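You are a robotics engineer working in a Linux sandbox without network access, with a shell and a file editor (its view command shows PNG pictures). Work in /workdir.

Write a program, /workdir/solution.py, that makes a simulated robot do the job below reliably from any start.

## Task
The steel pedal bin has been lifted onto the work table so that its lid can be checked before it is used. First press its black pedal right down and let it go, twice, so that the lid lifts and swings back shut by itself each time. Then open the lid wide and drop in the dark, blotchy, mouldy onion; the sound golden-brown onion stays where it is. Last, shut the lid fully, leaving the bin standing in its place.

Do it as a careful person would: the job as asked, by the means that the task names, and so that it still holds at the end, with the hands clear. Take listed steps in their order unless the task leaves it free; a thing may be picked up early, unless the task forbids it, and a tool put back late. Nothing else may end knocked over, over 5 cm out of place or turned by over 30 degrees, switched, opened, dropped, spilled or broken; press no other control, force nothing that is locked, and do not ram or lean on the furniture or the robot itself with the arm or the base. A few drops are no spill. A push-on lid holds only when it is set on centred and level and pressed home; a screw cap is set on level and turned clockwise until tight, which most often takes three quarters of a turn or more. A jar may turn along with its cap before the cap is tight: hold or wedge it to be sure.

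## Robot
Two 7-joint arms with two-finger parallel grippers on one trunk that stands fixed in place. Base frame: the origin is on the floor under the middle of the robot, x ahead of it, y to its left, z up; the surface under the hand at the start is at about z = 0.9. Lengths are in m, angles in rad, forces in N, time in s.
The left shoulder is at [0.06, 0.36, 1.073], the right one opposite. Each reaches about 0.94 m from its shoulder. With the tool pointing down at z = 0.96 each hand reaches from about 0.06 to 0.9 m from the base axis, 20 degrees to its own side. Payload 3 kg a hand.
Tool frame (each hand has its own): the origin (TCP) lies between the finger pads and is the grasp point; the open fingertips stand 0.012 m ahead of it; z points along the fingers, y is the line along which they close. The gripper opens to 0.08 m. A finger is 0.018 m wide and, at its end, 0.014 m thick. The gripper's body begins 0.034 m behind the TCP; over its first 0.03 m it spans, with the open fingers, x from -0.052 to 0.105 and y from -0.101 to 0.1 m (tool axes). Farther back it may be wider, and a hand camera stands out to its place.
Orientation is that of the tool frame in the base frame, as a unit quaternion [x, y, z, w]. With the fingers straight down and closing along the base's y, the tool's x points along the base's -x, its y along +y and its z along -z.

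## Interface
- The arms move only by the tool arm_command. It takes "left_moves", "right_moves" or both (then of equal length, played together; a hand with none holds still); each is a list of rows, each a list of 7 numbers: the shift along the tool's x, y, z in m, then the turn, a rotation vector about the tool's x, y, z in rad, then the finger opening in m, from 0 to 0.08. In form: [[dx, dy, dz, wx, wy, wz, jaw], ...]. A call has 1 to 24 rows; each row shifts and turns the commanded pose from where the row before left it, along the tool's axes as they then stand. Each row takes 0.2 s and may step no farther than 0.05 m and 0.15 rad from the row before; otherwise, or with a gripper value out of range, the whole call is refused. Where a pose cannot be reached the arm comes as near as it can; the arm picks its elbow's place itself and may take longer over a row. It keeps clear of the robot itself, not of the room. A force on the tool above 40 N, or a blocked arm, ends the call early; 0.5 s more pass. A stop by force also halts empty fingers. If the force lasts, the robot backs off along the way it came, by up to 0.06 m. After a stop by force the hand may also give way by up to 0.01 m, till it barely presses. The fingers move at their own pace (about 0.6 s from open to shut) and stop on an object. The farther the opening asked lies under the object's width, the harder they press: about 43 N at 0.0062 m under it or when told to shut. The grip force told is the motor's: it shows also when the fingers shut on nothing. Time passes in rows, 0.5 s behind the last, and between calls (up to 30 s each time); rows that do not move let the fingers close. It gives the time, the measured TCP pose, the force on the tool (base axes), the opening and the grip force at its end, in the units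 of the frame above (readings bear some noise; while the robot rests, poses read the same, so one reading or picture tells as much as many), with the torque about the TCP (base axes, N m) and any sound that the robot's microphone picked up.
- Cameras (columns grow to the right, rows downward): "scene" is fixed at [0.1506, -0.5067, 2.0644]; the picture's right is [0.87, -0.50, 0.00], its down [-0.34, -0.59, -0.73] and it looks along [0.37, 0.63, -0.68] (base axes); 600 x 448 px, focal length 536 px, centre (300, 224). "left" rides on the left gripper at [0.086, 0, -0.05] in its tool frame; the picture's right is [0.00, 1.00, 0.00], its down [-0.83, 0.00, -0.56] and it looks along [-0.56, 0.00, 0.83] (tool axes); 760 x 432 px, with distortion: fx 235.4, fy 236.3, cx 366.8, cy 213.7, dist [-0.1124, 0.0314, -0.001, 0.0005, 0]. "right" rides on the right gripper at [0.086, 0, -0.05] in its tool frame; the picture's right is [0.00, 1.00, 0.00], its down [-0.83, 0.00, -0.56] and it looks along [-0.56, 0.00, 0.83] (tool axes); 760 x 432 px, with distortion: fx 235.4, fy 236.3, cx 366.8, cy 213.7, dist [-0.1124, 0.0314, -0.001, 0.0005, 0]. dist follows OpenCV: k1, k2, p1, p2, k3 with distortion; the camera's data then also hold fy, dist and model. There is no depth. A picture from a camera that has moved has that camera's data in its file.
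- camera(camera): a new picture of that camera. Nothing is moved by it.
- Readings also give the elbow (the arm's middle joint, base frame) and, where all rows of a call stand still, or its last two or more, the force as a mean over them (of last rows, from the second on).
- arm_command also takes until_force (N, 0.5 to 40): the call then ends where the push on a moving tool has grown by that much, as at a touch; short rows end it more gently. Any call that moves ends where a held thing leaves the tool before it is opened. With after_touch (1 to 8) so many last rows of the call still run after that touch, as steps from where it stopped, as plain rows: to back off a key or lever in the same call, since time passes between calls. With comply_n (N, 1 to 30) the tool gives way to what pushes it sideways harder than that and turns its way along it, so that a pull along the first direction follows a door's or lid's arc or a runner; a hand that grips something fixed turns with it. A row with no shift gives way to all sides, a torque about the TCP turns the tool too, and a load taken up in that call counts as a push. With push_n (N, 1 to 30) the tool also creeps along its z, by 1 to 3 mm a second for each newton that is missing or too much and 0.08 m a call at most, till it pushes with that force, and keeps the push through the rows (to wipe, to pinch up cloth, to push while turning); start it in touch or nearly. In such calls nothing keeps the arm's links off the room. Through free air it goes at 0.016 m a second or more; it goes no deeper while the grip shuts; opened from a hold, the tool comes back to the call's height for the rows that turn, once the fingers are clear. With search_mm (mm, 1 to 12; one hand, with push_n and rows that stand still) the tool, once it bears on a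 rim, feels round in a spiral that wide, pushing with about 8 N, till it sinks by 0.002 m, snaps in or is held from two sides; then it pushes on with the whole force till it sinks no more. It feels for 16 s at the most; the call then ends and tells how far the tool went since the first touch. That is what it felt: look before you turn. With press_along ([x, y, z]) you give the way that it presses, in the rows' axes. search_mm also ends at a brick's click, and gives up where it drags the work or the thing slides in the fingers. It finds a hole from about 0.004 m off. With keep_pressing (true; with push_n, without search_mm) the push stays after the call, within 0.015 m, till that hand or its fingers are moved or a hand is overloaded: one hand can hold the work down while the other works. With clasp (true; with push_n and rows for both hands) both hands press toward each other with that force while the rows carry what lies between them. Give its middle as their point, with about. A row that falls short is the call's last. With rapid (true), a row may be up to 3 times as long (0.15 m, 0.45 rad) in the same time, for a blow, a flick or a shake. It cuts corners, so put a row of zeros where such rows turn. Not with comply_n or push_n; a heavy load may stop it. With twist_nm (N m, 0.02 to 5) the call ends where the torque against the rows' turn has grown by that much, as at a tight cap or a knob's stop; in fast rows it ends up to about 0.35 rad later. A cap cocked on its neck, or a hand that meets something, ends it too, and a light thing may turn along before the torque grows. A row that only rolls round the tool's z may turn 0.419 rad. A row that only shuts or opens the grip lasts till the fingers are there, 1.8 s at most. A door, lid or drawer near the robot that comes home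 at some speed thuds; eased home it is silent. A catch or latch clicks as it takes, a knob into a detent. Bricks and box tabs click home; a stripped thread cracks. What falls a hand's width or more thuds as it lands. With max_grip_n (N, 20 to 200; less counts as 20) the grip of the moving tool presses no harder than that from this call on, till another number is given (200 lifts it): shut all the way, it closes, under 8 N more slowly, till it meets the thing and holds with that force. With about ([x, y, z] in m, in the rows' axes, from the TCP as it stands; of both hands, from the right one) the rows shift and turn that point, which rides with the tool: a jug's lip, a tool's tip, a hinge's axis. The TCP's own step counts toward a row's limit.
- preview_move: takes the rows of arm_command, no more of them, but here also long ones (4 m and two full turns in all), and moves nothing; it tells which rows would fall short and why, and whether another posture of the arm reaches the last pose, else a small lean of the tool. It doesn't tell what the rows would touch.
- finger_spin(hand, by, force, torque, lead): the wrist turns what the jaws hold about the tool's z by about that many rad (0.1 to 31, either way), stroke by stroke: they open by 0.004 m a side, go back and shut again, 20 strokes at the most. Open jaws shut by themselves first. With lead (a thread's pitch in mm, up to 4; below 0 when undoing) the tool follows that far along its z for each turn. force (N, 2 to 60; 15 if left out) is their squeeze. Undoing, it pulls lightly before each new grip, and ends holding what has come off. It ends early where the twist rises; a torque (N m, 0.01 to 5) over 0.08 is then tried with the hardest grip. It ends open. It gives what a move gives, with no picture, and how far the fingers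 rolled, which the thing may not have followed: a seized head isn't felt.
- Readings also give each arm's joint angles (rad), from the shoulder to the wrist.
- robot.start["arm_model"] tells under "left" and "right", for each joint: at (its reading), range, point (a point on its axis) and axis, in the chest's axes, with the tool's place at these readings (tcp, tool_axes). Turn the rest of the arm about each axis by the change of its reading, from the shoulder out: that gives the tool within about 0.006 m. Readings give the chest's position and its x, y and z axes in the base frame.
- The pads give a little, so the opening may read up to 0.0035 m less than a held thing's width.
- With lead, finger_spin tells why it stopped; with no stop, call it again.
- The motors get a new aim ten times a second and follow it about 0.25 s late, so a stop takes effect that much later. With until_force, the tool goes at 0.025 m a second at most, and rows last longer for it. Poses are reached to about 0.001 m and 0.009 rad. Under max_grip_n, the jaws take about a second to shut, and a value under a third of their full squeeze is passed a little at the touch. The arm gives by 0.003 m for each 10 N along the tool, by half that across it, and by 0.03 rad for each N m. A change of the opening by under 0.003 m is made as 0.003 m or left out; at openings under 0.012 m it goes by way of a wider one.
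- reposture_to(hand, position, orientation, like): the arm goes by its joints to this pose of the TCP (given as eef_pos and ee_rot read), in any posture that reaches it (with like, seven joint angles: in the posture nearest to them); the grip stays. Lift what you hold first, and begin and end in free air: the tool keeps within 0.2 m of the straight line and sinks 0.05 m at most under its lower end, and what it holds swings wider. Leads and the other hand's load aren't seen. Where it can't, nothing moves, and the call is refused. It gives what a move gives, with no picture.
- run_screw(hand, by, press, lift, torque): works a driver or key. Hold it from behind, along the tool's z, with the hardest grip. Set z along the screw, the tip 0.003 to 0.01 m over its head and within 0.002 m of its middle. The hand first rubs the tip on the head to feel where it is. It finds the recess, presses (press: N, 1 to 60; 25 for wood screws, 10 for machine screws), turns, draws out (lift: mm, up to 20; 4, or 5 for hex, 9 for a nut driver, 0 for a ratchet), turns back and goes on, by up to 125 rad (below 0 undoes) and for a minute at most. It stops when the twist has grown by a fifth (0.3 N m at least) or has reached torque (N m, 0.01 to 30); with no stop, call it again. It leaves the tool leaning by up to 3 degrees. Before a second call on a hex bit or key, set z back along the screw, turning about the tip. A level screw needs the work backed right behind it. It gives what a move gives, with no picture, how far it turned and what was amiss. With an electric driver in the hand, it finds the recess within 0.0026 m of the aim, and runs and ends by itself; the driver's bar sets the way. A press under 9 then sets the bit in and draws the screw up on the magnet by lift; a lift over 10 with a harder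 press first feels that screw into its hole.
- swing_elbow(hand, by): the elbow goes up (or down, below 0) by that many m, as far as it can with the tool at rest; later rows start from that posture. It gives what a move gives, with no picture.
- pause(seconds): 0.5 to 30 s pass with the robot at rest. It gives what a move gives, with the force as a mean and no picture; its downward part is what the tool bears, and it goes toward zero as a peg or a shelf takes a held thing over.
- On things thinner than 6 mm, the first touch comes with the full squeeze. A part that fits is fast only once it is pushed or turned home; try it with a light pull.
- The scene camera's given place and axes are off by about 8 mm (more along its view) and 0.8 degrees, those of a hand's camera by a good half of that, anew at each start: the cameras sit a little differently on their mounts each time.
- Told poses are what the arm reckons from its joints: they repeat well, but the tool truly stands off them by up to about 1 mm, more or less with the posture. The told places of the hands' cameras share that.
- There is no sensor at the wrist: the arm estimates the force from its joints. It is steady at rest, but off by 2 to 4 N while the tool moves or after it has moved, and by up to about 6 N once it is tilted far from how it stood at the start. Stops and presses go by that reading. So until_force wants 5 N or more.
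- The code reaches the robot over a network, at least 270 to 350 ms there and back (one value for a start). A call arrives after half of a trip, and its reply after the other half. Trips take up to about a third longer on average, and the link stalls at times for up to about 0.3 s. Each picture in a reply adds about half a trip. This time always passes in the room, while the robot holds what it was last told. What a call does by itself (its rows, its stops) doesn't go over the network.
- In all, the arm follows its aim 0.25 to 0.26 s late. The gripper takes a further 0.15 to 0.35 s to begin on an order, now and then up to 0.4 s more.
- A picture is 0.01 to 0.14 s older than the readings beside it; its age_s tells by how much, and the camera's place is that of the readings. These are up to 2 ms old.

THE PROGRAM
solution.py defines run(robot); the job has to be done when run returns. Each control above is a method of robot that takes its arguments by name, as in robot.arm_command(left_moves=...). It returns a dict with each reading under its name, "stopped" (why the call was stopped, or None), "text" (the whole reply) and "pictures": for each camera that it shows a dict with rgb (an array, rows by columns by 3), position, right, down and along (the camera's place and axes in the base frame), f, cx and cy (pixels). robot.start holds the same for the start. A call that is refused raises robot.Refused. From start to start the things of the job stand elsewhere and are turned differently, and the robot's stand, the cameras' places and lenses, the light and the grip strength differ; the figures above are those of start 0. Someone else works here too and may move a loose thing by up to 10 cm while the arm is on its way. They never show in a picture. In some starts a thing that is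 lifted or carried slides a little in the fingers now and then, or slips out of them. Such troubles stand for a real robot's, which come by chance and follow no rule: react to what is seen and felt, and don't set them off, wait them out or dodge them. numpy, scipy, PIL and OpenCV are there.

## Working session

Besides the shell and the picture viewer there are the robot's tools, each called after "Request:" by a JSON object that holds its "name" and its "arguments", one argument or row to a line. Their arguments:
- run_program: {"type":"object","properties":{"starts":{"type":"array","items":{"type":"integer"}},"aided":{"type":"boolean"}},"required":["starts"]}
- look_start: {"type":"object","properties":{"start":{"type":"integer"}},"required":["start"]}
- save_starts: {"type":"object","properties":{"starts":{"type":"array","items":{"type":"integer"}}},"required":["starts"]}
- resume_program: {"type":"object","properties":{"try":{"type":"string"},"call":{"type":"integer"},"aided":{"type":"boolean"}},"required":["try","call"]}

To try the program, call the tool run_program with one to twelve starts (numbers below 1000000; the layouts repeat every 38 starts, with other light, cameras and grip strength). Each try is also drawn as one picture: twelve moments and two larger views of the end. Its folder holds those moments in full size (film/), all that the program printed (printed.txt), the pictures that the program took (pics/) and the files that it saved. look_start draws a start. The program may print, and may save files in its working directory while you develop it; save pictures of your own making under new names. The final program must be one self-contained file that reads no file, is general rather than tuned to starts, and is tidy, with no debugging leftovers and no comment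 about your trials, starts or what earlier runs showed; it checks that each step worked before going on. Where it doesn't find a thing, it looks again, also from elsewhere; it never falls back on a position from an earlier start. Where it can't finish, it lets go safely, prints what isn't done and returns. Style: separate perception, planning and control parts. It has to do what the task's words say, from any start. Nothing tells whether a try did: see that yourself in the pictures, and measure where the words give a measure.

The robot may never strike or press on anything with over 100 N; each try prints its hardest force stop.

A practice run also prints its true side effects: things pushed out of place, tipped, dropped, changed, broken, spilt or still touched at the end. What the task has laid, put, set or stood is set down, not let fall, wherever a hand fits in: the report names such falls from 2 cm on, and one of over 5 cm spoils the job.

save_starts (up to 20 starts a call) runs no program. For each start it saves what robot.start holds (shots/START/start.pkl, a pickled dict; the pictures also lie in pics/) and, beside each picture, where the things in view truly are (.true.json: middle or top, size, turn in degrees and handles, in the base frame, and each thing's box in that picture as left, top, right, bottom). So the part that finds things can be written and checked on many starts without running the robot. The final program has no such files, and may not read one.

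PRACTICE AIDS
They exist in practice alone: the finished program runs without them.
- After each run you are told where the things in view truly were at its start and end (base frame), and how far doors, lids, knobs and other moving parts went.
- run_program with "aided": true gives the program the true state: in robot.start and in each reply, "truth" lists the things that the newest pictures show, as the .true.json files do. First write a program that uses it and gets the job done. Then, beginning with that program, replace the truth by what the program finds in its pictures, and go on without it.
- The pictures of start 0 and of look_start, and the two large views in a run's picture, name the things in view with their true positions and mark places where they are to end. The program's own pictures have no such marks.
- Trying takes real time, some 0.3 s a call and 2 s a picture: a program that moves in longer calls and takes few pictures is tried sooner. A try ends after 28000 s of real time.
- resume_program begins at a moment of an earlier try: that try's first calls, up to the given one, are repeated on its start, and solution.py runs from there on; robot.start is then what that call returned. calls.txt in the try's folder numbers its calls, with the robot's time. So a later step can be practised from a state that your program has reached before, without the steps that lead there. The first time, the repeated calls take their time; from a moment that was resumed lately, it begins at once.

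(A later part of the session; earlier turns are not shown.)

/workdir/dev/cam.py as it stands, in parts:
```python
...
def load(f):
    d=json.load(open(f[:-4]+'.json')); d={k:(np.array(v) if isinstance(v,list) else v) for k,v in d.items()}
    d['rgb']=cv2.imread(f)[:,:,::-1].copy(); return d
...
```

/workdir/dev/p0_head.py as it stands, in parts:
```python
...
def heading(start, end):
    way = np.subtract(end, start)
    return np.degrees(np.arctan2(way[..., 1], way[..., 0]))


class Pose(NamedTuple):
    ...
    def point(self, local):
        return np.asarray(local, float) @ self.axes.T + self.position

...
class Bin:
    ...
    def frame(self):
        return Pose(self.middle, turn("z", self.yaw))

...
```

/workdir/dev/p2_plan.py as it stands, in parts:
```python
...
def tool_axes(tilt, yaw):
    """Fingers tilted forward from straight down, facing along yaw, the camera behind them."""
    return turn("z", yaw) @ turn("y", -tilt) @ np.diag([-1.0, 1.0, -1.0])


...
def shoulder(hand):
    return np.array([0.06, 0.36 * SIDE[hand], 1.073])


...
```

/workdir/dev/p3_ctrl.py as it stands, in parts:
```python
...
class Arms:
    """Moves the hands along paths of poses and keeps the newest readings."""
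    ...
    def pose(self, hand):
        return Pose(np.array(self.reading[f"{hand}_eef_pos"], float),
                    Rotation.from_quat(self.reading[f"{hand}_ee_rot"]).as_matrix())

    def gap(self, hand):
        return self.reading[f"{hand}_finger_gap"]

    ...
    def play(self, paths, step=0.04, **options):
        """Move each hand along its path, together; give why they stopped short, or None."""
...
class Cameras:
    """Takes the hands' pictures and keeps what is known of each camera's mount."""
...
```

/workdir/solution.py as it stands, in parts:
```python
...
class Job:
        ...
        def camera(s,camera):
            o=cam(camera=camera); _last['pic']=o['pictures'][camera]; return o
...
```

```bash
cd /workdir; cat runs/012_start44/dbg.txt | cut -c1-260; cat runs/012_start44/printed.txt; ls runs/012_start44
```

```text
3 survey l err [ 1.7  0.4 -0.2] F [-1.9, 0.6, -0.8] gap 0.0801 [ 0.2 -0.9  0.1  2.   0.1  1.7 -0.1]  
3 survey r err [1.5 0.  0. ] F [-1.4, 0.5, 2.0] gap 0.0801 [ 0.2 -0.9  0.1  2.   0.1  1.7 -0.1]  
    find_bin [ 0.6002 -0.1004  0.8996 -0.0613]
9 face_bin r err [-1.4 -0.9 -0.4] F [-2.1, 0.6, -0.9] gap 0.0801 [ 0.  -0.7  0.5  2.   0.2  1.5  0.4]  
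9 face_bin l err [-2.1 -0.5  0.3] F [-2.2, 0.3, -0.9] gap 0.0801 [ 0.5 -0.9 -0.2  2.   0.2  1.5 -0.7]  
    find_bin [ 0.6003 -0.1005  0.8999 -0.1003]
14 work_pedal r err [ 0.2 -0.9  0.5] F [-2.0, 1.2, 1.2] gap 0.0 [-0.3 -0.3  0.9  2.7  0.1  0.4  0.6]  
    bin_stands_at True
18 press_pedal r err [ 0.3 -0.4  3. ] F [-1.2, 0.1, 9.9] gap 0.0 [-0.5 -0.2  1.1  2.7 -0.1  0.3  0.8] click 
20 press_pedal r err [ 0.4 -0.3 12.8] F [-6.0, -0.6, 6.8] gap 0.0099 [-0.5 -0.2  1.2  2.7 -0.1  0.3  0.8]  stopped in row 7 (right hand): the force on the tool passed its limit at 40 N (the readings are from after the stop); the commanded pose is now the measu
24 work_pedal r err [0.2 0.3 0.1] F [-2.0, 1.3, -0.1] gap 0.0 [-0.3 -0.3  0.9  2.7  0.1  0.4  0.6] thud 
    lid_is_shut True
27 press_pedal r err [ 0.5 -0.   2.9] F [-2.7, -0.6, 9.6] gap 0.0 [-0.5 -0.2  1.1  2.7 -0.1  0.3  0.8] click 
30 press_pedal r err [ 0.6  0.5 13. ] F [-2.6, 0.5, 5.6] gap 0.0 [-0.5 -0.2  1.2  2.7 -0.1  0.2  0.8]  stopped in row 8 (right hand): the force on the tool changed by as much as was asked; the commanded pose now lies on the row's line, as far along as the tool
33 work_pedal r err [-0.3 -0.4 -0.9] F [-2.0, 1.4, 1.5] gap 0.0 [-0.2 -0.3  0.9  2.7  0.1  0.4  0.6] thud 
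    lid_is_shut True
37 work_pedal r err [-0.9 -0.7 -0.8] F [-2.1, 1.6, 0.7] gap 0.0 [ 0.  -0.7  0.5  2.   0.2  1.5  0.5]  
39 face_bin r err [0.9 0.6 0.1] F [-1.1, 1.4, 1.0] gap 0.0801 [ 0.  -0.7  0.5  2.   0.2  1.5  0.5]  
39 face_bin l err [-0.1 -0.   0. ] F [-3.4, 1.2, -0.8] gap 0.0801 [ 0.5 -0.9 -0.2  2.   0.2  1.5 -0.7]  
    find_bin [ 0.6002 -0.1006  0.8999 -0.1711]
43 open_lid r err [-0.3 -0.8  0.4] F [-3.0, -1.1, 2.6] gap 0.0 [-0.1 -1.1  0.8  2.7  0.1  0.4  0.6]  
    bin_stands_at True
45 open_lid r err [0.2 0.3 0. ] F [-1.8, 0.3, 2.1] gap 0.0 [-0.2 -0.9  0.8  2.6  0.1  0.3  0.6]  
55 open_lid r err [-1.4  0.6  1.6] F [-0.5, -1.9, 3.2] gap 0.0 [-1.4 -0.6  1.4  1.8 -0.1 -0.2  0.7]  
58 open_lid r err [-0.3  0.7  0.4] F [-2.5, -0.5, 3.0] gap 0.0 [ 0.3 -0.7 -0.1  2.2  0.2  0.6 -0.3]  
60 park r err [ 0.3 -0.1  0.9] F [-1.7, 1.2, 1.4] gap 0.0796 [ 0.5 -0.9 -0.6  1.8  0.1  1.8 -0.9]  
    raised_lid_angle 94.0
66 survey l err [ 0.2 -1.1 -0.6] F [-0.9, 0.8, -2.6] gap 0.0801 [ 0.2 -0.9  0.1  2.   0.1  1.7 -0.1]  
66 survey r err [0.5 1.  0.5] F [-1.4, 0.2, 0.0] gap 0.0796 [-0.1 -1.   0.2  2.   0.2  1.8 -0.2]  
    find_bin [ 0.6016 -0.1008  0.8999 -0.292 ]
    find_onion [0.4509 0.1501 0.9299]
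70 bin_onion r err [ 0.8  0.  -0.3] F [-2.6, 1.0, 1.1] gap 0.0796 [ 0.2 -0.7 -0.5  1.8  0.2  1.8 -1.1]  
75 grasp_onion l err [ 0.5  0.1 -0.1] F [-0.7, 0.9, 2.1] gap 0.0801 [-0.  -0.   0.2  2.   0.5  1.6  0.8]  
    find_onion [0.45   0.1506 0.9299]
78 grasp_onion l err [-1.  -0.   0.4] F [-1.5, 1.0, 2.1] gap 0.0801 [-0.   0.1  0.2  2.2  0.5  1.4  0.7]  
    find_onion [0.4494 0.1505 0.9298]
80 grasp_onion l err [ 0.1  0.2 -0.4] F [-3.6, 2.0, 2.8] gap 0.0801 [0.  0.1 0.2 2.2 0.5 1.3 0.7]  
    find_onion [0.4495 0.1503 0.9298]
84 grasp_onion l err [ 0.8 -0.2 -0.2] F [-2.7, -0.3, 0.9] gap 0.0801 [0.1 0.1 0.2 2.3 0.6 1.2 0.7]  
85 grasp_onion l err [-0.1  0.2  0.2] F [-3.0, -0.2, 0.8] gap 0.0717 [0.1 0.1 0.2 2.3 0.6 1.2 0.7]  
86 carry_onion l err [0.2 0.  0.3] F [-3.7, 0.1, 0.1] gap 0.0717 [0.  0.  0.2 2.3 0.6 1.2 0.7]  
    bin_stands_at True
95 carry_onion l err [ 1.2  0.4 -0.9] F [-2.5, 1.9, -3.4] gap 0.0717 [ 0.3  0.2  0.5  1.5 -0.1  1.   0.1]  
97 carry_onion l err [0.2 0.3 0.2] F [-3.0, 2.0, -1.5] gap 0.0801 [ 0.3  0.2  0.5  1.5 -0.1  1.   0.1] thud 
100 carry_onion l err [-1.3 -0.8  0.6] F [-0.9, 0.7, -0.6] gap 0.0801 [ 0.3 -0.8 -0.1  2.   0.3  1.6 -0.8]  
102 survey l err [ 0.  -1.4  0.4] F [-0.2, 0.8, -2.0] gap 0.0801 [-0.  -1.   0.1  2.   0.2  1.8 -0.2]  
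102 survey r err [-1.4 -0.5 -0.1] F [-1.7, 0.0, 1.6] gap 0.0796 [-0.1 -1.   0.2  2.   0.3  1.8 -0.2]  
    find_bin [ 0.6012 -0.1022  0.8998 -0.4024]
    find_onion None
107 face_bin r err [-1.   0.8  0.1] F [-2.3, -0.2, 0.7] gap 0.0796 [-0.3 -0.8  0.6  2.   0.4  1.6  0.3]  
107 face_bin l err [0.4 0.6 0. ] F [-3.4, 1.6, -2.1] gap 0.0801 [ 0.3 -0.8 -0.1  2.   0.3  1.6 -0.8]  
    find_bin [ 0.6    -0.1014  0.9    -0.1251]
    raised_lid_angle 94.0
113 lower_lid r err [-0.2  0.2 -0. ] F [-3.8, -1.2, 1.6] gap 0.0796 [ 0.4 -0.1 -0.5  1.9  1.6  1.  -1.8]  
    bin_stands_at True
116 lower_lid r err [-0.4  0.   0.3] F [-3.3, -3.5, 2.7] gap 0.0796 [ 0.5  0.  -0.4  1.7  1.7  0.9 -1.8]  
119 lower_lid r err [-0.6 -0.4 -1. ] F [-5.2, -2.0, 2.6] gap 0.0796 [ 0.5 -0.3 -0.3  2.1  1.7  0.8 -1.9]  
126 lower_lid r err [-0.2 -0.3  0.5] F [-3.3, -0.4, 2.1] gap 0.0794 [-0.4 -1.1  0.8  2.7  0.7  0.4  0. ]  
129 lower_lid r err [ 0.2 -0.3  0.4] F [-2.4, 1.2, 1.9] gap 0.0796 [-0.3 -1.1  0.9  2.7  0.8  0.3  0. ] thud 
132 lower_lid r err [ 0.2 -0.8  0.5] F [-0.4, 0.9, 1.3] gap 0.0796 [-0.4 -0.8  0.6  2.   0.4  1.6  0.2]  
134 park r err [-0.7  0.3 -1.1] F [-1.1, -0.2, 1.2] gap 0.0796 [ 0.1 -0.7 -0.4  1.8  0.3  1.8 -1.2]  
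    lid_is_shut True
    lid_is_shut True
Done: the pedal was pressed twice, the mouldy onion is in the bin, the lid is shut.
calls.txt
dbg.txt
film
film.png
pics
printed.txt
solution.py
views.pkl
```

```bash
cd /workdir; for d in runs/012_*; do echo $d; grep -E "lower_lid.*thud|passed its limit" $d/dbg.txt | cut -c1-150; done; cat runs/012_start44/calls.txt | sed -n 8,22p | cut -c1-220
```

```text
runs/012_start39
runs/012_start40
runs/012_start42
runs/012_start43
runs/012_start44
20 press_pedal r err [ 0.4 -0.3 12.8] F [-6.0, -0.6, 6.8] gap 0.0099 [-0.5 -0.2  1.2  2.7 -0.1  0.3  0.8]  stopped in row 7 (right hand): the force on
129 lower_lid r err [ 0.2 -0.3  0.4] F [-2.4, 1.2, 1.9] gap 0.0796 [-0.3 -1.1  0.9  2.7  0.8  0.3  0. ] thud 
runs/012_start46
runs/012_start49
runs/012_start85
8 14.6 s camera
9 18.3 s arm_command
10 20.4 s arm_command
11 20.8 s camera
12 23.6 s arm_command
13 23.9 s camera
14 27.3 s arm_command
15 29.7 s arm_command
16 30.0 s camera
17 32.8 s arm_command
18 33.1 s camera
19 37.1 s arm_command
20 38.8 s arm_command
21 39.1 s camera
22 39.6 s camera
```

Request:
{"name": "run_program", "arguments": {
  "starts": [45,51,52,53,54,55,56,57]
}}

```text
start 45: the program ran to its end; ended at 138 s after 68 calls; force stops 1, the hardest at 40 N; side effects: none; picture: runs/013_start45/film.png
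truly, at the start (base frame, m): pedal middle [0.45, -0.1, 0.939], turned to -0.0 degrees (shut 0.0, open 6.0); pedal bin lid middle [0.599, -0.1, 1.263], turned to -0.0 degrees (shut 0.0, open 94.0); mouldy onion middle [0.45, 0.15, 0.939], turned -90.0 degrees; pedal bin middle [0.6, -0.1, 1.072], turned -90.0 degrees; kitchen scale tare button middle [0.594, 0.275, 0.919], slid to -0.0 (shut 0.0, open 0.002); large glass mixing bowl middle [0.75, -0.35, 0.952], turned -90.0 degrees; onion middle [0.43, -0.4, 0.939], turned -90.0 degrees; kitchen scale middle [0.68, 0.33, 0.909], turned -90.0 degrees; drinking glass middle [0.764, -0.528, 0.954], turned -90.0 degrees
truly, at the end (base frame, m): pedal middle [0.45, -0.1, 0.939], turned to -0.0 degrees (shut 0.0, open 6.0); pedal bin lid middle [0.599, -0.1, 1.263], turned to -0.0 degrees (shut 0.0, open 94.0); pedal bin middle [0.6, -0.1, 1.072], turned -90.0 degrees
truly, parts that move: pedal turns from 0 (shut) to 6 (open) degrees: -0 at the start, -0 to 6.4 on the way, -0 at the end; pedal bin lid turns from 0 (shut) to 94 (open) degrees: -0 at the start, -0 to 91.7 on the way, -0 at the end; kitchen scale tare button slides from 0 (shut) to 2 (open) mm: -0 at the start, -0 to -0 on the way, -0 at the end
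Done: the pedal was pressed twice, the mouldy onion is in the bin, the lid is shut.

start 51: the program ran to its end; ended at 131 s after 68 calls; force stops 0; side effects: none; picture: runs/013_start51/film.png
truly, at the start (base frame, m): pedal middle [0.45, -0.1, 0.939], turned to -0.0 degrees (shut 0.0, open 6.0); pedal bin lid middle [0.599, -0.1, 1.263], turned to -0.0 degrees (shut 0.0, open 94.0); mouldy onion middle [0.45, 0.15, 0.939], turned -90.0 degrees; pedal bin middle [0.6, -0.1, 1.072], turned -90.0 degrees; kitchen scale tare button middle [0.594, 0.275, 0.919], slid to -0.0 (shut 0.0, open 0.002); large glass mixing bowl middle [0.75, -0.35, 0.952], turned -90.0 degrees; onion middle [0.43, -0.4, 0.939], turned -90.0 degrees; kitchen scale middle [0.68, 0.33, 0.909], turned -90.0 degrees; drinking glass middle [0.764, -0.528, 0.954], turned -90.0 degrees
truly, at the end (base frame, m): pedal middle [0.45, -0.1, 0.939], turned to -0.0 degrees (shut 0.0, open 6.0); pedal bin lid middle [0.599, -0.1, 1.263], turned to -0.0 degrees (shut 0.0, open 94.0); pedal bin middle [0.6, -0.1, 1.072], turned -90.0 degrees
truly, parts that move: pedal turns from 0 (shut) to 6 (open) degrees: -0 at the start, -0 to 6.4 on the way, -0 at the end; pedal bin lid turns from 0 (shut) to 94 (open) degrees: -0 at the start, -0 to 91 on the way, -0 at the end; kitchen scale tare button slides from 0 (shut) to 2 (open) mm: -0 at the start, -0 to -0 on the way, -0 at the end
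Done: the pedal was pressed twice, the mouldy onion is in the bin, the lid is shut.

start 52: the program ran to its end; ended at 135 s after 68 calls; force stops 0; side effects: none; picture: runs/013_start52/film.png
truly, at the start (base frame, m): pedal middle [0.45, -0.1, 0.939], turned to -0.0 degrees (shut 0.0, open 6.0); pedal bin lid middle [0.599, -0.1, 1.263], turned to -0.0 degrees (shut 0.0, open 94.0); mouldy onion middle [0.45, 0.15, 0.939], turned -90.0 degrees; pedal bin middle [0.6, -0.1, 1.072], turned -90.0 degrees; kitchen scale tare button middle [0.594, 0.275, 0.919], slid to -0.0 (shut 0.0, open 0.002); large glass mixing bowl middle [0.75, -0.35, 0.952], turned -90.0 degrees; onion middle [0.43, -0.4, 0.939], turned -90.0 degrees; kitchen scale middle [0.68, 0.33, 0.909], turned -90.0 degrees; drinking glass middle [0.764, -0.528, 0.954], turned -90.0 degrees
truly, at the end (base frame, m): pedal middle [0.45, -0.1, 0.939], turned to -0.0 degrees (shut 0.0, open 6.0); pedal bin lid middle [0.599, -0.1, 1.263], turned to -0.0 degrees (shut 0.0, open 94.0); pedal bin middle [0.6, -0.1, 1.072], turned -90.0 degrees
truly, parts that move: pedal turns from 0 (shut) to 6 (open) degrees: -0 at the start, -0 to 6.4 on the way, -0 at the end; pedal bin lid turns from 0 (shut) to 94 (open) degrees: -0 at the start, -0 to 91.4 on the way, -0 at the end; kitchen scale tare button slides from 0 (shut) to 2 (open) mm: -0 at the start, -0 to -0 on the way, -0 at the end
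Done: the pedal was pressed twice, the mouldy onion is in the bin, the lid is shut.

start 53: the program ran to its end; ended at 138 s after 68 calls; force stops 0; side effects: none; picture: runs/013_start53/film.png
truly, at the start (base frame, m): pedal middle [0.45, -0.1, 0.939], turned to -0.0 degrees (shut 0.0, open 6.0); pedal bin lid middle [0.599, -0.1, 1.263], turned to -0.0 degrees (shut 0.0, open 94.0); mouldy onion middle [0.45, 0.15, 0.939], turned -90.0 degrees; pedal bin middle [0.6, -0.1, 1.072], turned -90.0 degrees; kitchen scale tare button middle [0.594, 0.275, 0.919], slid to -0.0 (shut 0.0, open 0.002); large glass mixing bowl middle [0.75, -0.35, 0.952], turned -90.0 degrees; onion middle [0.43, -0.4, 0.939], turned -90.0 degrees; kitchen scale middle [0.68, 0.33, 0.909], turned -90.0 degrees; drinking glass middle [0.764, -0.528, 0.954], turned -90.0 degrees
truly, at the end (base frame, m): pedal middle [0.45, -0.1, 0.939], turned to -0.0 degrees (shut 0.0, open 6.0); pedal bin lid middle [0.599, -0.1, 1.263], turned to -0.0 degrees (shut 0.0, open 94.0); pedal bin middle [0.6, -0.1, 1.072], turned -90.0 degrees
truly, parts that move: pedal turns from 0 (shut) to 6 (open) degrees: -0 at the start, -0 to 6.4 on the way, -0 at the end; pedal bin lid turns from 0 (shut) to 94 (open) degrees: -0 at the start, -0 to 94 on the way, -0 at the end; kitchen scale tare button slides from 0 (shut) to 2 (open) mm: -0 at the start, -0 to -0 on the way, -0 at the end
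Done: the pedal was pressed twice, the mouldy onion is in the bin, the lid is shut.

start 54: the program ran to its end; ended at 143 s after 68 calls; force stops 0; side effects: none; picture: runs/013_start54/film.png
truly, at the start (base frame, m): pedal middle [0.5, -0.05, 0.939], turned to -0.0 degrees (shut 0.0, open 6.0); pedal bin lid middle [0.649, -0.05, 1.263], turned to -0.0 degrees (shut 0.0, open 94.0); mouldy onion middle [0.5, 0.2, 0.939], turned -90.0 degrees; pedal bin middle [0.65, -0.05, 1.072], turned -90.0 degrees; onion middle [0.48, -0.35, 0.939], turned -90.0 degrees; kitchen scale tare button middle [0.644, 0.325, 0.919], slid to -0.0 (shut 0.0, open 0.002); kitchen scale middle [0.73, 0.38, 0.909], turned -90.0 degrees; large glass mixing bowl middle [0.8, -0.3, 0.952], turned -90.0 degrees
truly, at the end (base frame, m): pedal middle [0.5, -0.05, 0.939], turned to -0.0 degrees (shut 0.0, open 6.0); pedal bin lid middle [0.649, -0.05, 1.263], turned to -0.0 degrees (shut 0.0, open 94.0); pedal bin middle [0.65, -0.05, 1.072], turned -90.0 degrees
truly, parts that move: pedal turns from 0 (shut) to 6 (open) degrees: -0 at the start, -0 to 6.4 on the way, -0 at the end; pedal bin lid turns from 0 (shut) to 94 (open) degrees: -0 at the start, -0 to 91.4 on the way, -0 at the end; kitchen scale tare button slides from 0 (shut) to 2 (open) mm: -0 at the start, -0 to -0 on the way, -0 at the end
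Done: the pedal was pressed twice, the mouldy onion is in the bin, the lid is shut.

start 55: the program ran to its end; ended at 133 s after 68 calls; force stops 0; side effects: none; picture: runs/013_start55/film.png
truly, at the start (base frame, m): pedal middle [0.45, 0.0, 0.939], turned to -0.0 degrees (shut 0.0, open 6.0); pedal bin lid middle [0.599, 0.0, 1.263], turned to -0.0 degrees (shut 0.0, open 94.0); mouldy onion middle [0.45, 0.25, 0.939], turned -90.0 degrees; pedal bin middle [0.6, 0.0, 1.072], turned -90.0 degrees; kitchen scale tare button middle [0.594, 0.375, 0.919], slid to -0.0 (shut 0.0, open 0.002); onion middle [0.43, -0.3, 0.939], turned -90.0 degrees; large glass mixing bowl middle [0.75, -0.25, 0.952], turned -90.0 degrees; kitchen scale middle [0.68, 0.43, 0.909], turned -90.0 degrees; drinking glass middle [0.764, -0.428, 0.954], turned -90.0 degrees; tablespoon middle [0.69, 0.26, 0.909], turned -2.0 degrees
truly, at the end (base frame, m): pedal middle [0.45, 0.0, 0.939], turned to -0.0 degrees (shut 0.0, open 6.0); pedal bin lid middle [0.599, 0.0, 1.263], turned to -0.0 degrees (shut 0.0, open 94.0); pedal bin middle [0.6, 0.0, 1.072], turned -90.0 degrees
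truly, parts that move: pedal turns from 0 (shut) to 6 (open) degrees: -0 at the start, -0 to 6.4 on the way, -0 at the end; pedal bin lid turns from 0 (shut) to 94 (open) degrees: -0 at the start, -0 to 91.7 on the way, -0 at the end; kitchen scale tare button slides from 0 (shut) to 2 (open) mm: -0 at the start, -0 to -0 on the way, -0 at the end
Done: the pedal was pressed twice, the mouldy onion is in the bin, the lid is shut.

start 56: the program ran to its end; ended at 138 s after 68 calls; force stops 0; side effects: none; picture: runs/013_start56/film.png
truly, at the start (base frame, m): pedal middle [0.5, -0.05, 0.939], turned to -0.0 degrees (shut 0.0, open 6.0); pedal bin lid middle [0.649, -0.05, 1.263], turned to -0.0 degrees (shut 0.0, open 94.0); mouldy onion middle [0.5, 0.2, 0.939], turned -90.0 degrees; pedal bin middle [0.65, -0.05, 1.072], turned -90.0 degrees; onion middle [0.48, -0.35, 0.939], turned -90.0 degrees; kitchen scale tare button middle [0.644, 0.325, 0.919], slid to -0.0 (shut 0.0, open 0.002); kitchen scale middle [0.73, 0.38, 0.909], turned -90.0 degrees; large glass mixing bowl middle [0.8, -0.3, 0.952], turned -90.0 degrees
truly, at the end (base frame, m): pedal middle [0.5, -0.05, 0.939], turned to -0.0 degrees (shut 0.0, open 6.0); pedal bin lid middle [0.649, -0.05, 1.263], turned to -0.0 degrees (shut 0.0, open 94.0); pedal bin middle [0.65, -0.05, 1.072], turned -90.0 degrees
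truly, parts that move: pedal turns from 0 (shut) to 6 (open) degrees: -0 at the start, -0 to 6.4 on the way, -0 at the end; pedal bin lid turns from 0 (shut) to 94 (open) degrees: -0 at the start, -0 to 91.2 on the way, -0 at the end; kitchen scale tare button slides from 0 (shut) to 2 (open) mm: -0 at the start, -0 to -0 on the way, -0 at the end
Done: the pedal was pressed twice, the mouldy onion is in the bin, the lid is shut.

start 57: the program ran to its end; ended at 137 s after 68 calls; force stops 0; side effects: none; picture: runs/013_start57/film.png
truly, at the start (base frame, m): pedal middle [0.5, 0.0, 0.939], turned to -0.0 degrees (shut 0.0, open 6.0); pedal bin lid middle [0.649, 0.0, 1.263], turned to -0.0 degrees (shut 0.0, open 94.0); mouldy onion middle [0.5, 0.25, 0.939], turned -90.0 degrees; pedal bin middle [0.65, 0.0, 1.072], turned -90.0 degrees; onion middle [0.48, -0.3, 0.939], turned -90.0 degrees; kitchen scale tare button middle [0.644, 0.375, 0.919], slid to -0.0 (shut 0.0, open 0.002); kitchen scale middle [0.73, 0.43, 0.909], turned -90.0 degrees; large glass mixing bowl middle [0.8, -0.25, 0.952], turned -90.0 degrees; drinking glass middle [0.814, -0.428, 0.954], turned -90.0 degrees
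truly, at the end (base frame, m): pedal middle [0.5, 0.0, 0.939], turned to -0.0 degrees (shut 0.0, open 6.0); pedal bin lid middle [0.649, 0.0, 1.263], turned to -0.0 degrees (shut 0.0, open 94.0); pedal bin middle [0.65, 0.0, 1.072], turned -90.0 degrees
truly, parts that move: pedal turns from 0 (shut) to 6 (open) degrees: -0 at the start, -0 to 6.4 on the way, -0 at the end; pedal bin lid turns from 0 (shut) to 94 (open) degrees: -0 at the start, -0 to 91.2 on the way, -0 at the end; kitchen scale tare button slides from 0 (shut) to 2 (open) mm: -0 at the start, -0 to -0 on the way, -0 at the end
Done: the pedal was pressed twice, the mouldy onion is in the bin, the lid is shut.
```

View /workdir/runs/013_start45/film.png

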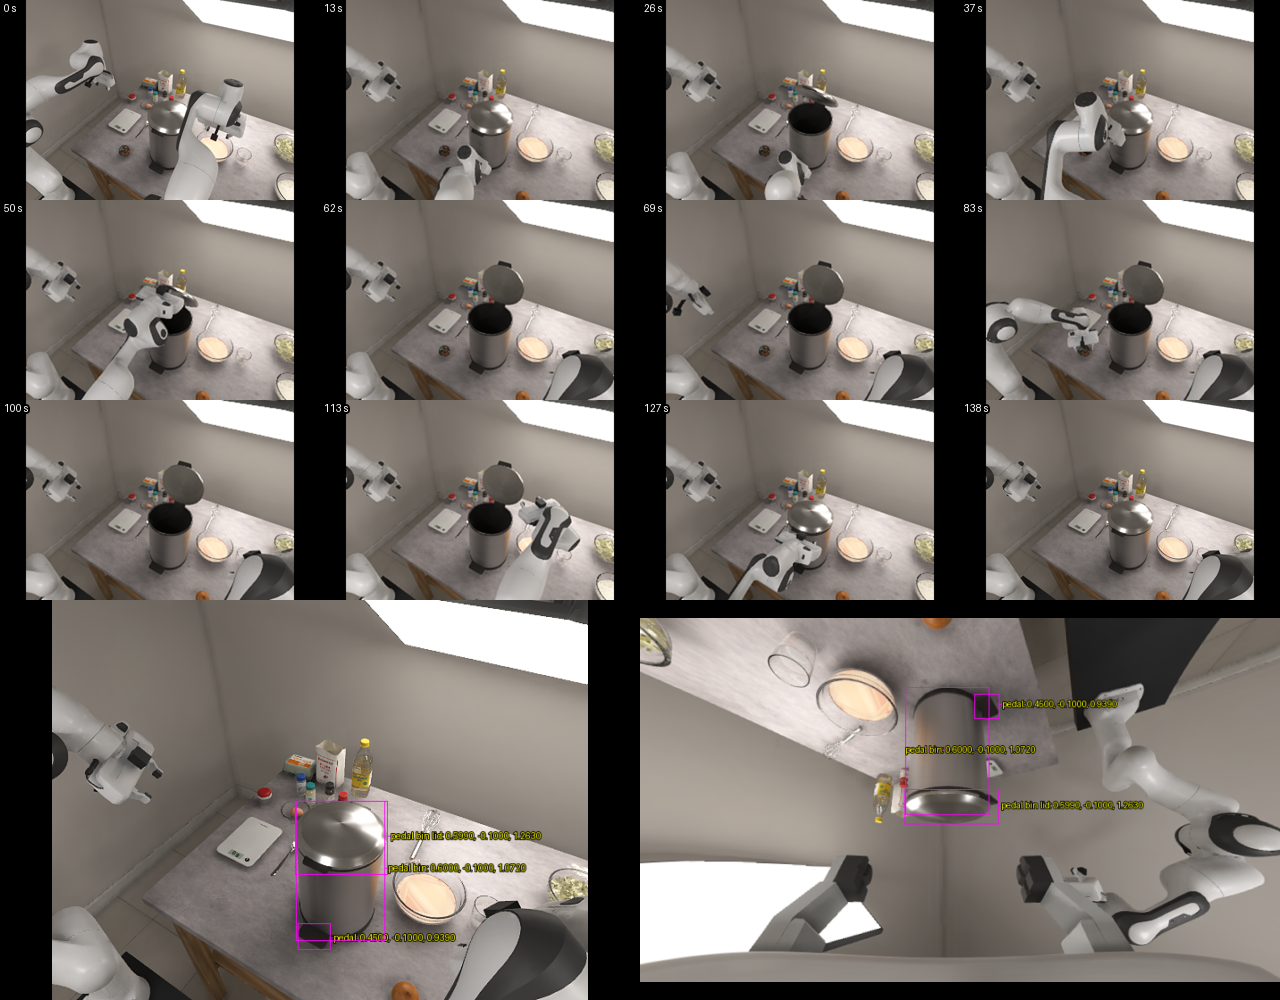

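```bash
cd /workdir; for d in runs/013_*; do echo $d; grep -E "lower_lid.*thud|passed its limit" $d/dbg.txt | cut -c1-150; done; grep -E "press_pedal" runs/013_*/dbg.txt | cut -c1-170
```

```text
runs/013_start45
19 press_pedal r err [-0.1  1.2 12.6] F [0.6, 1.1, 2.8] gap 0.0097 [-0.5 -0.2  1.1  2.7 -0.2  0.2  0.8]  stopped in row 6 (right hand): the force on t
129 lower_lid r err [-0.4 -0.  -0.3] F [2.0, 0.7, -2.2] gap 0.0797 [-0.3 -1.1  0.9  2.7  0.8  0.3 -0. ] thud 
runs/013_start51
122 lower_lid r err [-0.1  0.8  0.5] F [0.2, 0.5, -4.3] gap 0.08 [-0.3 -1.1  0.9  2.7  0.8  0.3  0. ] thud 
runs/013_start52
runs/013_start53
130 lower_lid r err [-0.1 -0.1  0.3] F [1.2, -0.3, 3.8] gap 0.0799 [-0.3 -1.1  0.9  2.7  0.8  0.3  0. ] thud 
runs/013_start54
runs/013_start55
runs/013_start56
runs/013_start57
runs/013_start45/dbg.txt:17 press_pedal r err [0.2 0.7 1.7] F [-2.1, -0.3, 8.2] gap 0.0 [-0.5 -0.2  1.1  2.7 -0.2  0.3  0.8] click 
runs/013_start45/dbg.txt:19 press_pedal r err [-0.1  1.2 12.6] F [0.6, 1.1, 2.8] gap 0.0097 [-0.5 -0.2  1.1  2.7 -0.2  0.2  0.8]  stopped in row 6 (right hand): the force
runs/013_start45/dbg.txt:26 press_pedal r err [ 1.4 -0.1  3.5] F [-0.6, -2.8, 9.4] gap 0.0 [-0.4 -0.2  1.1  2.7 -0.2  0.3  0.8] click 
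runs/013_start45/dbg.txt:28 press_pedal r err [ 1.5  0.2 12.8] F [-2.0, -1.9, 3.2] gap 0.0 [-0.5 -0.2  1.1  2.7 -0.2  0.3  0.9]  stopped in row 9 (right hand): the force 
runs/013_start51/dbg.txt:16 press_pedal r err [1.2 0.9 2.3] F [2.9, 0.4, 5.3] gap 0.0 [-0.5 -0.2  1.1  2.7 -0.2  0.3  0.8] click 
runs/013_start51/dbg.txt:19 press_pedal r err [ 1.4  1.1 13.4] F [-0.5, 0.1, 1.5] gap 0.0 [-0.5 -0.2  1.1  2.7 -0.2  0.2  0.8]  stopped in row 9 (right hand): the force o
runs/013_start51/dbg.txt:25 press_pedal r err [ 0.4 -0.8  0.8] F [0.1, -1.6, 4.3] gap 0.0 [-0.5 -0.2  1.1  2.7 -0.2  0.3  0.8] click 
runs/013_start51/dbg.txt:28 press_pedal r err [ 0.6 -0.6 12.8] F [-0.1, 0.2, 0.7] gap 0.0 [-0.5 -0.2  1.1  2.7 -0.2  0.3  0.8]  stopped in row 7 (right hand): the force o
runs/013_start52/dbg.txt:16 press_pedal r err [ 0.8 -0.6  1.2] F [-0.5, -3.5, 6.1] gap 0.0 [-0.5 -0.2  1.1  2.7 -0.2  0.3  0.8] click 
runs/013_start52/dbg.txt:19 press_pedal r err [ 1.  -0.3 12.8] F [-0.7, -2.0, 1.6] gap 0.0 [-0.5 -0.2  1.1  2.7 -0.2  0.3  0.8]  stopped in row 8 (right hand): the force 
runs/013_start52/dbg.txt:26 press_pedal r err [-0.   0.2  3.4] F [-1.2, -3.6, 7.2] gap 0.0 [-0.4 -0.2  1.1  2.7 -0.2  0.3  0.8] click 
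runs/013_start52/dbg.txt:29 press_pedal r err [ 0.4  0.3 12.5] F [-0.8, -1.4, 2.2] gap 0.0 [-0.5 -0.2  1.1  2.7 -0.2  0.3  0.8]  stopped in row 10 (right hand): the force
runs/013_start53/dbg.txt:17 press_pedal r err [ 0.3 -0.7  1.3] F [0.1, -3.3, 10.2] gap 0.0 [-0.5 -0.2  1.1  2.7 -0.2  0.3  0.8] click 
runs/013_start53/dbg.txt:19 press_pedal r err [ 0.7 -0.3 13.2] F [1.6, 0.6, 5.1] gap 0.0 [-0.5 -0.2  1.1  2.7 -0.2  0.2  0.8]  stopped in row 8 (right hand): the force on
runs/013_start53/dbg.txt:26 press_pedal r err [0.4 0.  2.6] F [0.7, -0.7, 11.3] gap 0.0 [-0.4 -0.2  1.1  2.7 -0.2  0.3  0.8] click 
runs/013_start53/dbg.txt:29 press_pedal r err [ 0.7  0.1 13.1] F [-1.7, -0.8, 5.6] gap 0.0 [-0.5 -0.2  1.1  2.7 -0.2  0.3  0.8]  stopped in row 8 (right hand): the force 
runs/013_start54/dbg.txt:18 press_pedal r err [0.2 0.1 2.9] F [-0.2, -2.2, 8.3] gap 0.0 [-0.3  0.1  0.9  2.4 -0.8  0.5  1.3] click 
runs/013_start54/dbg.txt:21 press_pedal r err [ 0.2  0.7 12.7] F [0.3, -0.8, 5.1] gap 0.0 [-0.3  0.2  0.9  2.4 -0.8  0.5  1.3]  stopped in row 11 (right hand): the force 
runs/013_start54/dbg.txt:29 press_pedal r err [-0.8  0.1  2.4] F [0.2, -1.5, 10.9] gap 0.0 [-0.3  0.1  0.9  2.4 -0.8  0.5  1.3] click 
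runs/013_start54/dbg.txt:32 press_pedal r err [-0.5 -0.1 12.4] F [-0.4, -0.8, 5.3] gap 0.0 [-0.3  0.2  0.9  2.4 -0.8  0.5  1.3]  stopped in row 10 (right hand): the force
runs/013_start55/dbg.txt:18 press_pedal r err [ 1.  -0.5  2.8] F [-2.3, -4.6, 7.9] gap 0.0 [-1.1 -0.3  1.9  2.5 -0.   0.4  0.9] click 
runs/013_start55/dbg.txt:20 press_pedal r err [ 1.6 -0.1 13. ] F [0.8, 0.1, 4.0] gap 0.0 [-1.1 -0.3  1.9  2.5 -0.   0.3  0.9]  stopped in row 10 (right hand): the force o
runs/013_start55/dbg.txt:27 press_pedal r err [0.6 0.4 2.1] F [-0.4, -0.9, 8.4] gap 0.0 [-1.1 -0.3  1.9  2.5 -0.   0.4  0.9] click 
runs/013_start55/dbg.txt:30 press_pedal r err [ 0.6  0.4 12.9] F [1.2, 0.8, 3.2] gap 0.0 [-1.1 -0.3  1.9  2.5 -0.   0.4  0.9]  stopped in row 10 (right hand): the force o
runs/013_start56/dbg.txt:17 press_pedal r err [1.7 0.2 2.9] F [3.8, 1.1, 9.4] gap 0.0 [-0.3  0.2  0.9  2.4 -0.8  0.5  1.3] click 
runs/013_start56/dbg.txt:20 press_pedal r err [ 0.6  0.3 12.4] F [-1.3, 1.5, 3.6] gap 0.0 [-0.3  0.2  0.9  2.4 -0.8  0.4  1.3]  stopped in row 10 (right hand): the force 
runs/013_start56/dbg.txt:27 press_pedal r err [0.2 0.6 2.7] F [0.2, 1.7, 7.3] gap 0.0 [-0.3  0.2  0.9  2.4 -0.8  0.5  1.3] click 
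runs/013_start56/dbg.txt:30 press_pedal r err [ 0.6  0.6 12.3] F [-1.0, 2.9, 2.7] gap 0.0 [-0.3  0.2  0.9  2.4 -0.8  0.5  1.3]  stopped in row 11 (right hand): the force 
runs/013_start57/dbg.txt:17 press_pedal r err [ 0.4 -0.7  4.2] F [0.1, -1.7, 7.0] gap 0.0 [-0.2  0.3  1.   2.3 -0.9  0.6  1.4] click 
runs/013_start57/dbg.txt:20 press_pedal r err [ 0.8 -0.3 13.1] F [-0.6, -0.4, 1.9] gap 0.0 [-0.2  0.3  0.9  2.3 -0.9  0.6  1.4]  stopped in row 11 (right hand): the force
runs/013_start57/dbg.txt:27 press_pedal r err [-0.8  0.5  4.2] F [-0.4, -1.9, 9.4] gap 0.0 [-0.2  0.3  0.9  2.3 -0.9  0.6  1.4] click 
runs/013_start57/dbg.txt:30 press_pedal r err [-0.3  0.6 12.9] F [0.2, 0.5, 2.2] gap 0.0 [-0.2  0.3  0.9  2.3 -0.9  0.6  1.4]  stopped in row 12 (right hand): the force o
```

```bash
cd /workdir; grep -E "passed its limit" runs/01[23]_*/dbg.txt; grep -m1 "changed by" runs/013_start45/dbg.txt; ls runs/013_start45/pics | head -30; ls runs/013_start45/film
```

```text
runs/012_start44/dbg.txt:20 press_pedal r err [ 0.4 -0.3 12.8] F [-6.0, -0.6, 6.8] gap 0.0099 [-0.5 -0.2  1.2  2.7 -0.1  0.3  0.8]  stopped in row 7 (right hand): the force on the tool passed its limit at 40 N (the readings are from after the stop); the commanded pose is now the measured one
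runs/013_start45/dbg.txt:19 press_pedal r err [-0.1  1.2 12.6] F [0.6, 1.1, 2.8] gap 0.0097 [-0.5 -0.2  1.1  2.7 -0.2  0.2  0.8]  stopped in row 6 (right hand): the force on the tool passed its limit at 40 N (the readings are from after the stop); the commanded pose is now the measured one
28 press_pedal r err [ 1.5  0.2 12.8] F [-2.0, -1.9, 3.2] gap 0.0 [-0.5 -0.2  1.1  2.7 -0.2  0.3  0.9]  stopped in row 9 (right hand): the force on the tool changed by as much as was asked; the commanded pose now lies on the row's line, as far along as the tool got
000_left.json
000_left.png
000_right.json
000_right.png
000_scene.json
000_scene.png
002_left.json
002_left.png
003_right.json
003_right.png
006_left.json
006_left.png
007_right.json
007_right.png
010_left.json
010_left.png
014_left.json
014_left.png
016_left.json
016_left.png
020_left.json
020_left.png
023_left.json
023_left.png
027_left.json
027_left.png
028_right.json
028_right.png
030_left.json
030_left.png
00_0s.png
01_13s.png
02_26s.png
03_37s.png
04_50s.png
05_62s.png
06_69s.png
07_83s.png
08_100s.png
09_113s.png
10_127s.png
11_138s.png
```

```bash
cd /workdir; cp solution.py dev/solution_dbg_backup.py; sed -n 1,12p runs/013_start45/calls.txt; grep find_bin runs/013_start45/dbg.txt | head -2
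cat dev/p0_head.py dev/p1_see.py dev/p2_plan.py dev/p3_ctrl.py > solution.py
cat >> solution.py <<'EOF'
def run(robot):
    arms=Arms(robot); arms.jaw['right']=0.0
    b=Bin(0.6,-0.1,0.9,0)
    p0=arms.pose('right')
    print(p0.position, robot.start['right_contact_force'])
    for i in range(14):
        r=robot.arm_command(right_moves=[[*(p0.axes.T@[0,0,-0.001]),0,0,0,0.0]]+[[0]*7]*2)
        print(i, np.round(1000*(np.array(r['right_eef_pos'])-p0.position),1), r['right_contact_force'], r['stopped'], r.get('heard'))
        if r['stopped']: break
EOF
```

```text
1 2.5 s arm_command
2 2.9 s camera
3 3.9 s camera
4 7.5 s arm_command
5 7.9 s camera
6 8.4 s camera
7 12.7 s arm_command
8 13.1 s camera
9 16.6 s arm_command
10 18.7 s arm_command
11 19.0 s camera
12 21.9 s arm_command
    find_bin [ 0.5991 -0.1014  0.8996 -0.1876]
    find_bin [ 0.599  -0.1006  0.8999 -0.1283]
```

Request:
{"name": "resume_program", "arguments": {
  "try": "013_start45",
  "call": 9
}}

```text
start 45: the program ran to its end; ended at 31 s after 10 calls; force stops 1, the hardest at 42 N; side effects: bin is still touched; bin pedal is still touched; picture: runs/014_start45/film.png
truly, at the start (base frame, m): pedal middle [0.45, -0.1, 0.939], turned to -0.0 degrees (shut 0.0, open 6.0); pedal bin lid middle [0.599, -0.1, 1.263], turned to -0.0 degrees (shut 0.0, open 94.0); mouldy onion middle [0.45, 0.15, 0.939], turned -90.0 degrees; pedal bin middle [0.6, -0.1, 1.072], turned -90.0 degrees; kitchen scale tare button middle [0.594, 0.275, 0.919], slid to -0.0 (shut 0.0, open 0.002); large glass mixing bowl middle [0.75, -0.35, 0.952], turned -90.0 degrees; onion middle [0.43, -0.4, 0.939], turned -90.0 degrees; kitchen scale middle [0.68, 0.33, 0.909], turned -90.0 degrees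; drinking glass middle [0.764, -0.528, 0.954], turned -90.0 degrees
truly, at the end (base frame, m): pedal middle [0.451, -0.1, 0.911], turned to 6.4 degrees (shut 0.0, open 6.0); pedal bin lid middle [0.69, -0.1, 1.371], turned to 67.7 degrees (shut 0.0, open 94.0); mouldy onion middle [0.45, 0.15, 0.939], turned -90.0 degrees; pedal bin middle [0.6, -0.1, 1.072], turned -90.0 degrees; onion middle [0.43, -0.4, 0.939], turned -90.0 degrees; tablespoon middle [0.69, 0.16, 0.909], turned -2.0 degrees; large glass mixing bowl middle [0.75, -0.35, 0.952], turned -90.0 degrees; kitchen scale tare button middle [0.594, 0.275, 0.919], slid to -0.0 (shut 0.0, open 0.002)
truly, parts that move: pedal turns from 0 (shut) to 6 (open) degrees: -0 at the start, -0 to 6.5 on the way, 6.4 at the end; pedal bin lid turns from 0 (shut) to 94 (open) degrees: -0 at the start, -0 to 68.2 on the way, 67.7 at the end; kitchen scale tare button slides from 0 (shut) to 2 (open) mm: -0 at the start, -0 to -0 on the way, -0 at the end
[ 0.4435 -0.0994  0.9341] [-2.1, -0.3, 8.2]
0 [ 0.4 -0.2 -1.8] [-2.4, -0.5, 7.6] None None
1 [ 0.2 -0.1 -2.7] [-0.6, -2.5, 6.8] None None
2 [ 0.2 -0.1 -3. ] [2.3, -1.1, 6.9] None None
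3 [ 0.3 -0.4 -4.5] [-0.6, -2.3, 6.4] None None
4 [ 0.3 -0.4 -4.5] [1.2, -1.1, 7.6] None None
5 [ 0.3 -0.4 -4.5] [-0.2, -2.6, 11.7] None None
6 [ 0.3 -0.4 -4.5] [-2.3, -4.3, 16.2] None None
7 [ 0.4 -0.3 -4.6] [-4.4, -6.2, 21.3] None None
8 [ 0.4 -0.3 -4.6] [-6.5, -8.4, 26.6] None None
9 [ 1.   0.7 -4.4] [-0.7, 1.4, 1.0] stopped in row 2 (right hand): the force on the tool passed its limit at 42 N (the readings are from after the stop); the commanded pose is now the measured one None
```

```bash
cd /workdir; grep -H find_onion runs/013_*/dbg.txt | cut -c1-100 | awk 'NR%5==1||NR%5==4' ; sed -n 40,54p runs/013_start45/calls.txt; grep carry_onion runs/013_start45/dbg.txt | cut -c1-170
cat dev/p0_head.py dev/p1_see.py dev/p2_plan.py dev/p3_ctrl.py > solution.py
cat >> solution.py <<'EOF'
def run(robot):
    arms=Arms(robot); cams=Cameras(arms)
    b=Bin(0.6,-0.1,0.9,0)
    import pickle
    L=[]
    def shot():
        p=robot.camera(camera='left')['pictures']['left']; L.append(dict(pic=p,tool=tuple(arms.pose('left')),gap=arms.gap('left')))
    shot()
    yaw=heading(shoulder('left'),b.middle)
    for tilt,z,dx in [(10,0.45,-0.0),(0,0.45,0.0),(-10,0.45,0.0)]:
        print(arms.play({'left':[Pose(b.frame.point([dx,0,z]),tool_axes(tilt,yaw))]}))
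        shot()
    pickle.dump(L,open('in.pkl','wb'))
EOF
```

```text
runs/013_start45/dbg.txt:    find_onion [0.4485 0.1484 0.93  ]
runs/013_start45/dbg.txt:    find_onion [0.4534 0.1506 0.9299]
runs/013_start51/dbg.txt:    find_onion [0.4499 0.15   0.9301]
runs/013_start51/dbg.txt:    find_onion [0.4496 0.15   0.9301]
runs/013_start52/dbg.txt:    find_onion [0.4498 0.1496 0.9299]
runs/013_start52/dbg.txt:    find_onion [0.4483 0.1509 0.9297]
runs/013_start53/dbg.txt:    find_onion [0.45   0.1506 0.9298]
runs/013_start53/dbg.txt:    find_onion [0.4527 0.1506 0.9297]
runs/013_start54/dbg.txt:    find_onion [0.4995 0.1995 0.9298]
runs/013_start54/dbg.txt:    find_onion [0.4988 0.1991 0.9298]
runs/013_start55/dbg.txt:    find_onion [0.45   0.2498 0.9297]
runs/013_start55/dbg.txt:    find_onion [0.453  0.2511 0.9297]
runs/013_start56/dbg.txt:    find_onion [0.4986 0.1995 0.9298]
runs/013_start56/dbg.txt:    find_onion [0.498  0.2005 0.9297]
runs/013_start57/dbg.txt:    find_onion [0.4988 0.2506 0.9298]
runs/013_start57/dbg.txt:    find_onion [0.4983 0.2504 0.9297]
40 76.7 s camera
41 78.4 s arm_command
42 78.8 s camera
43 82.9 s arm_command
44 85.2 s arm_command
45 86.5 s arm_command
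46 86.8 s camera
47 93.5 s arm_command
48 95.3 s arm_command
49 96.6 s arm_command
50 100.1 s arm_command
51 102.2 s arm_command
52 102.7 s camera
53 103.3 s camera
54 107.0 s arm_command
86 carry_onion l err [ 0.   0.2 -0.4] F [-0.2, -1.2, -2.9] gap 0.0718 [0.  0.1 0.2 2.3 0.6 1.2 0.7]  
95 carry_onion l err [0.3 1.6 0.8] F [-2.1, 1.2, 1.5] gap 0.0718 [ 0.3  0.2  0.5  1.5 -0.1  1.   0.1]  
97 carry_onion l err [-0.1  0.1  0.4] F [-1.9, 1.0, 2.9] gap 0.0799 [ 0.3  0.2  0.5  1.5 -0.1  1.   0.1] thud 
100 carry_onion l err [-0.4 -0.8  0.6] F [-1.8, -0.7, 1.2] gap 0.0799 [ 0.3 -0.8 -0.1  2.   0.3  1.6 -0.8]  
```

Request:
{"name": "resume_program", "arguments": {
  "try": "013_start45",
  "call": 49
}}

```text
start 45: the program ran to its end; ended at 103 s after 7 calls; force stops 1, the hardest at 40 N; side effects: none; picture: runs/015_start45/film.png
truly, at the start (base frame, m): pedal middle [0.45, -0.1, 0.939], turned to -0.0 degrees (shut 0.0, open 6.0); pedal bin lid middle [0.599, -0.1, 1.263], turned to -0.0 degrees (shut 0.0, open 94.0); mouldy onion middle [0.45, 0.15, 0.939], turned -90.0 degrees; pedal bin middle [0.6, -0.1, 1.072], turned -90.0 degrees; kitchen scale tare button middle [0.594, 0.275, 0.919], slid to -0.0 (shut 0.0, open 0.002); large glass mixing bowl middle [0.75, -0.35, 0.952], turned -90.0 degrees; onion middle [0.43, -0.4, 0.939], turned -90.0 degrees; kitchen scale middle [0.68, 0.33, 0.909], turned -90.0 degrees; drinking glass middle [0.764, -0.528, 0.954], turned -90.0 degrees
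truly, at the end (base frame, m): pedal middle [0.45, -0.1, 0.939], turned to -0.0 degrees (shut 0.0, open 6.0); pedal bin lid middle [0.743, -0.1, 1.375], turned to 91.7 degrees (shut 0.0, open 94.0); mouldy onion middle [0.52, -0.084, 0.951], turned -27.0 degrees; pedal bin middle [0.6, -0.1, 1.072], turned -90.0 degrees
truly, parts that move: pedal turns from 0 (shut) to 6 (open) degrees: -0 at the start, -0 to 6.4 on the way, -0 at the end; pedal bin lid turns from 0 (shut) to 94 (open) degrees: -0 at the start, -0 to 91.7 on the way, 91.7 at the end; kitchen scale tare button slides from 0 (shut) to 2 (open) mm: -0 at the start, -0 to -0 on the way, -0 at the end
out of reach
out of reach
out of reach
```

```bash
cd /workdir; ls runs/015_start45/pics; python3 - <<'EOF'
import pickle,numpy as np,cv2
L=pickle.load(open('runs/015_start45/in.pkl','rb'))
ims=[]
for l in L:
    print(l['tool'][0].round(3), l['tool'][1][:,2].round(2))
    a=np.asarray(l['pic']['rgb']); 
    g=(255*(a/255.)**0.45).astype(np.uint8)
    ims.append(np.hstack([a,g]))
cv2.imwrite('dev/inside.png',np.vstack(ims)[:,:,::-1])
EOF
```

```text
067_left.json
067_left.png
070_left.json
070_left.png
072_left.json
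072_left.png
074_left.json
074_left.png
[ 0.58  -0.1    1.296] [ 0.38 -0.33 -0.86]
[ 0.595 -0.1    1.336] [ 0.2  -0.17 -0.96]
[ 0.595 -0.101  1.336] [ 0.19 -0.17 -0.97]
[ 0.595 -0.1    1.336] [ 0.19 -0.17 -0.97]
```

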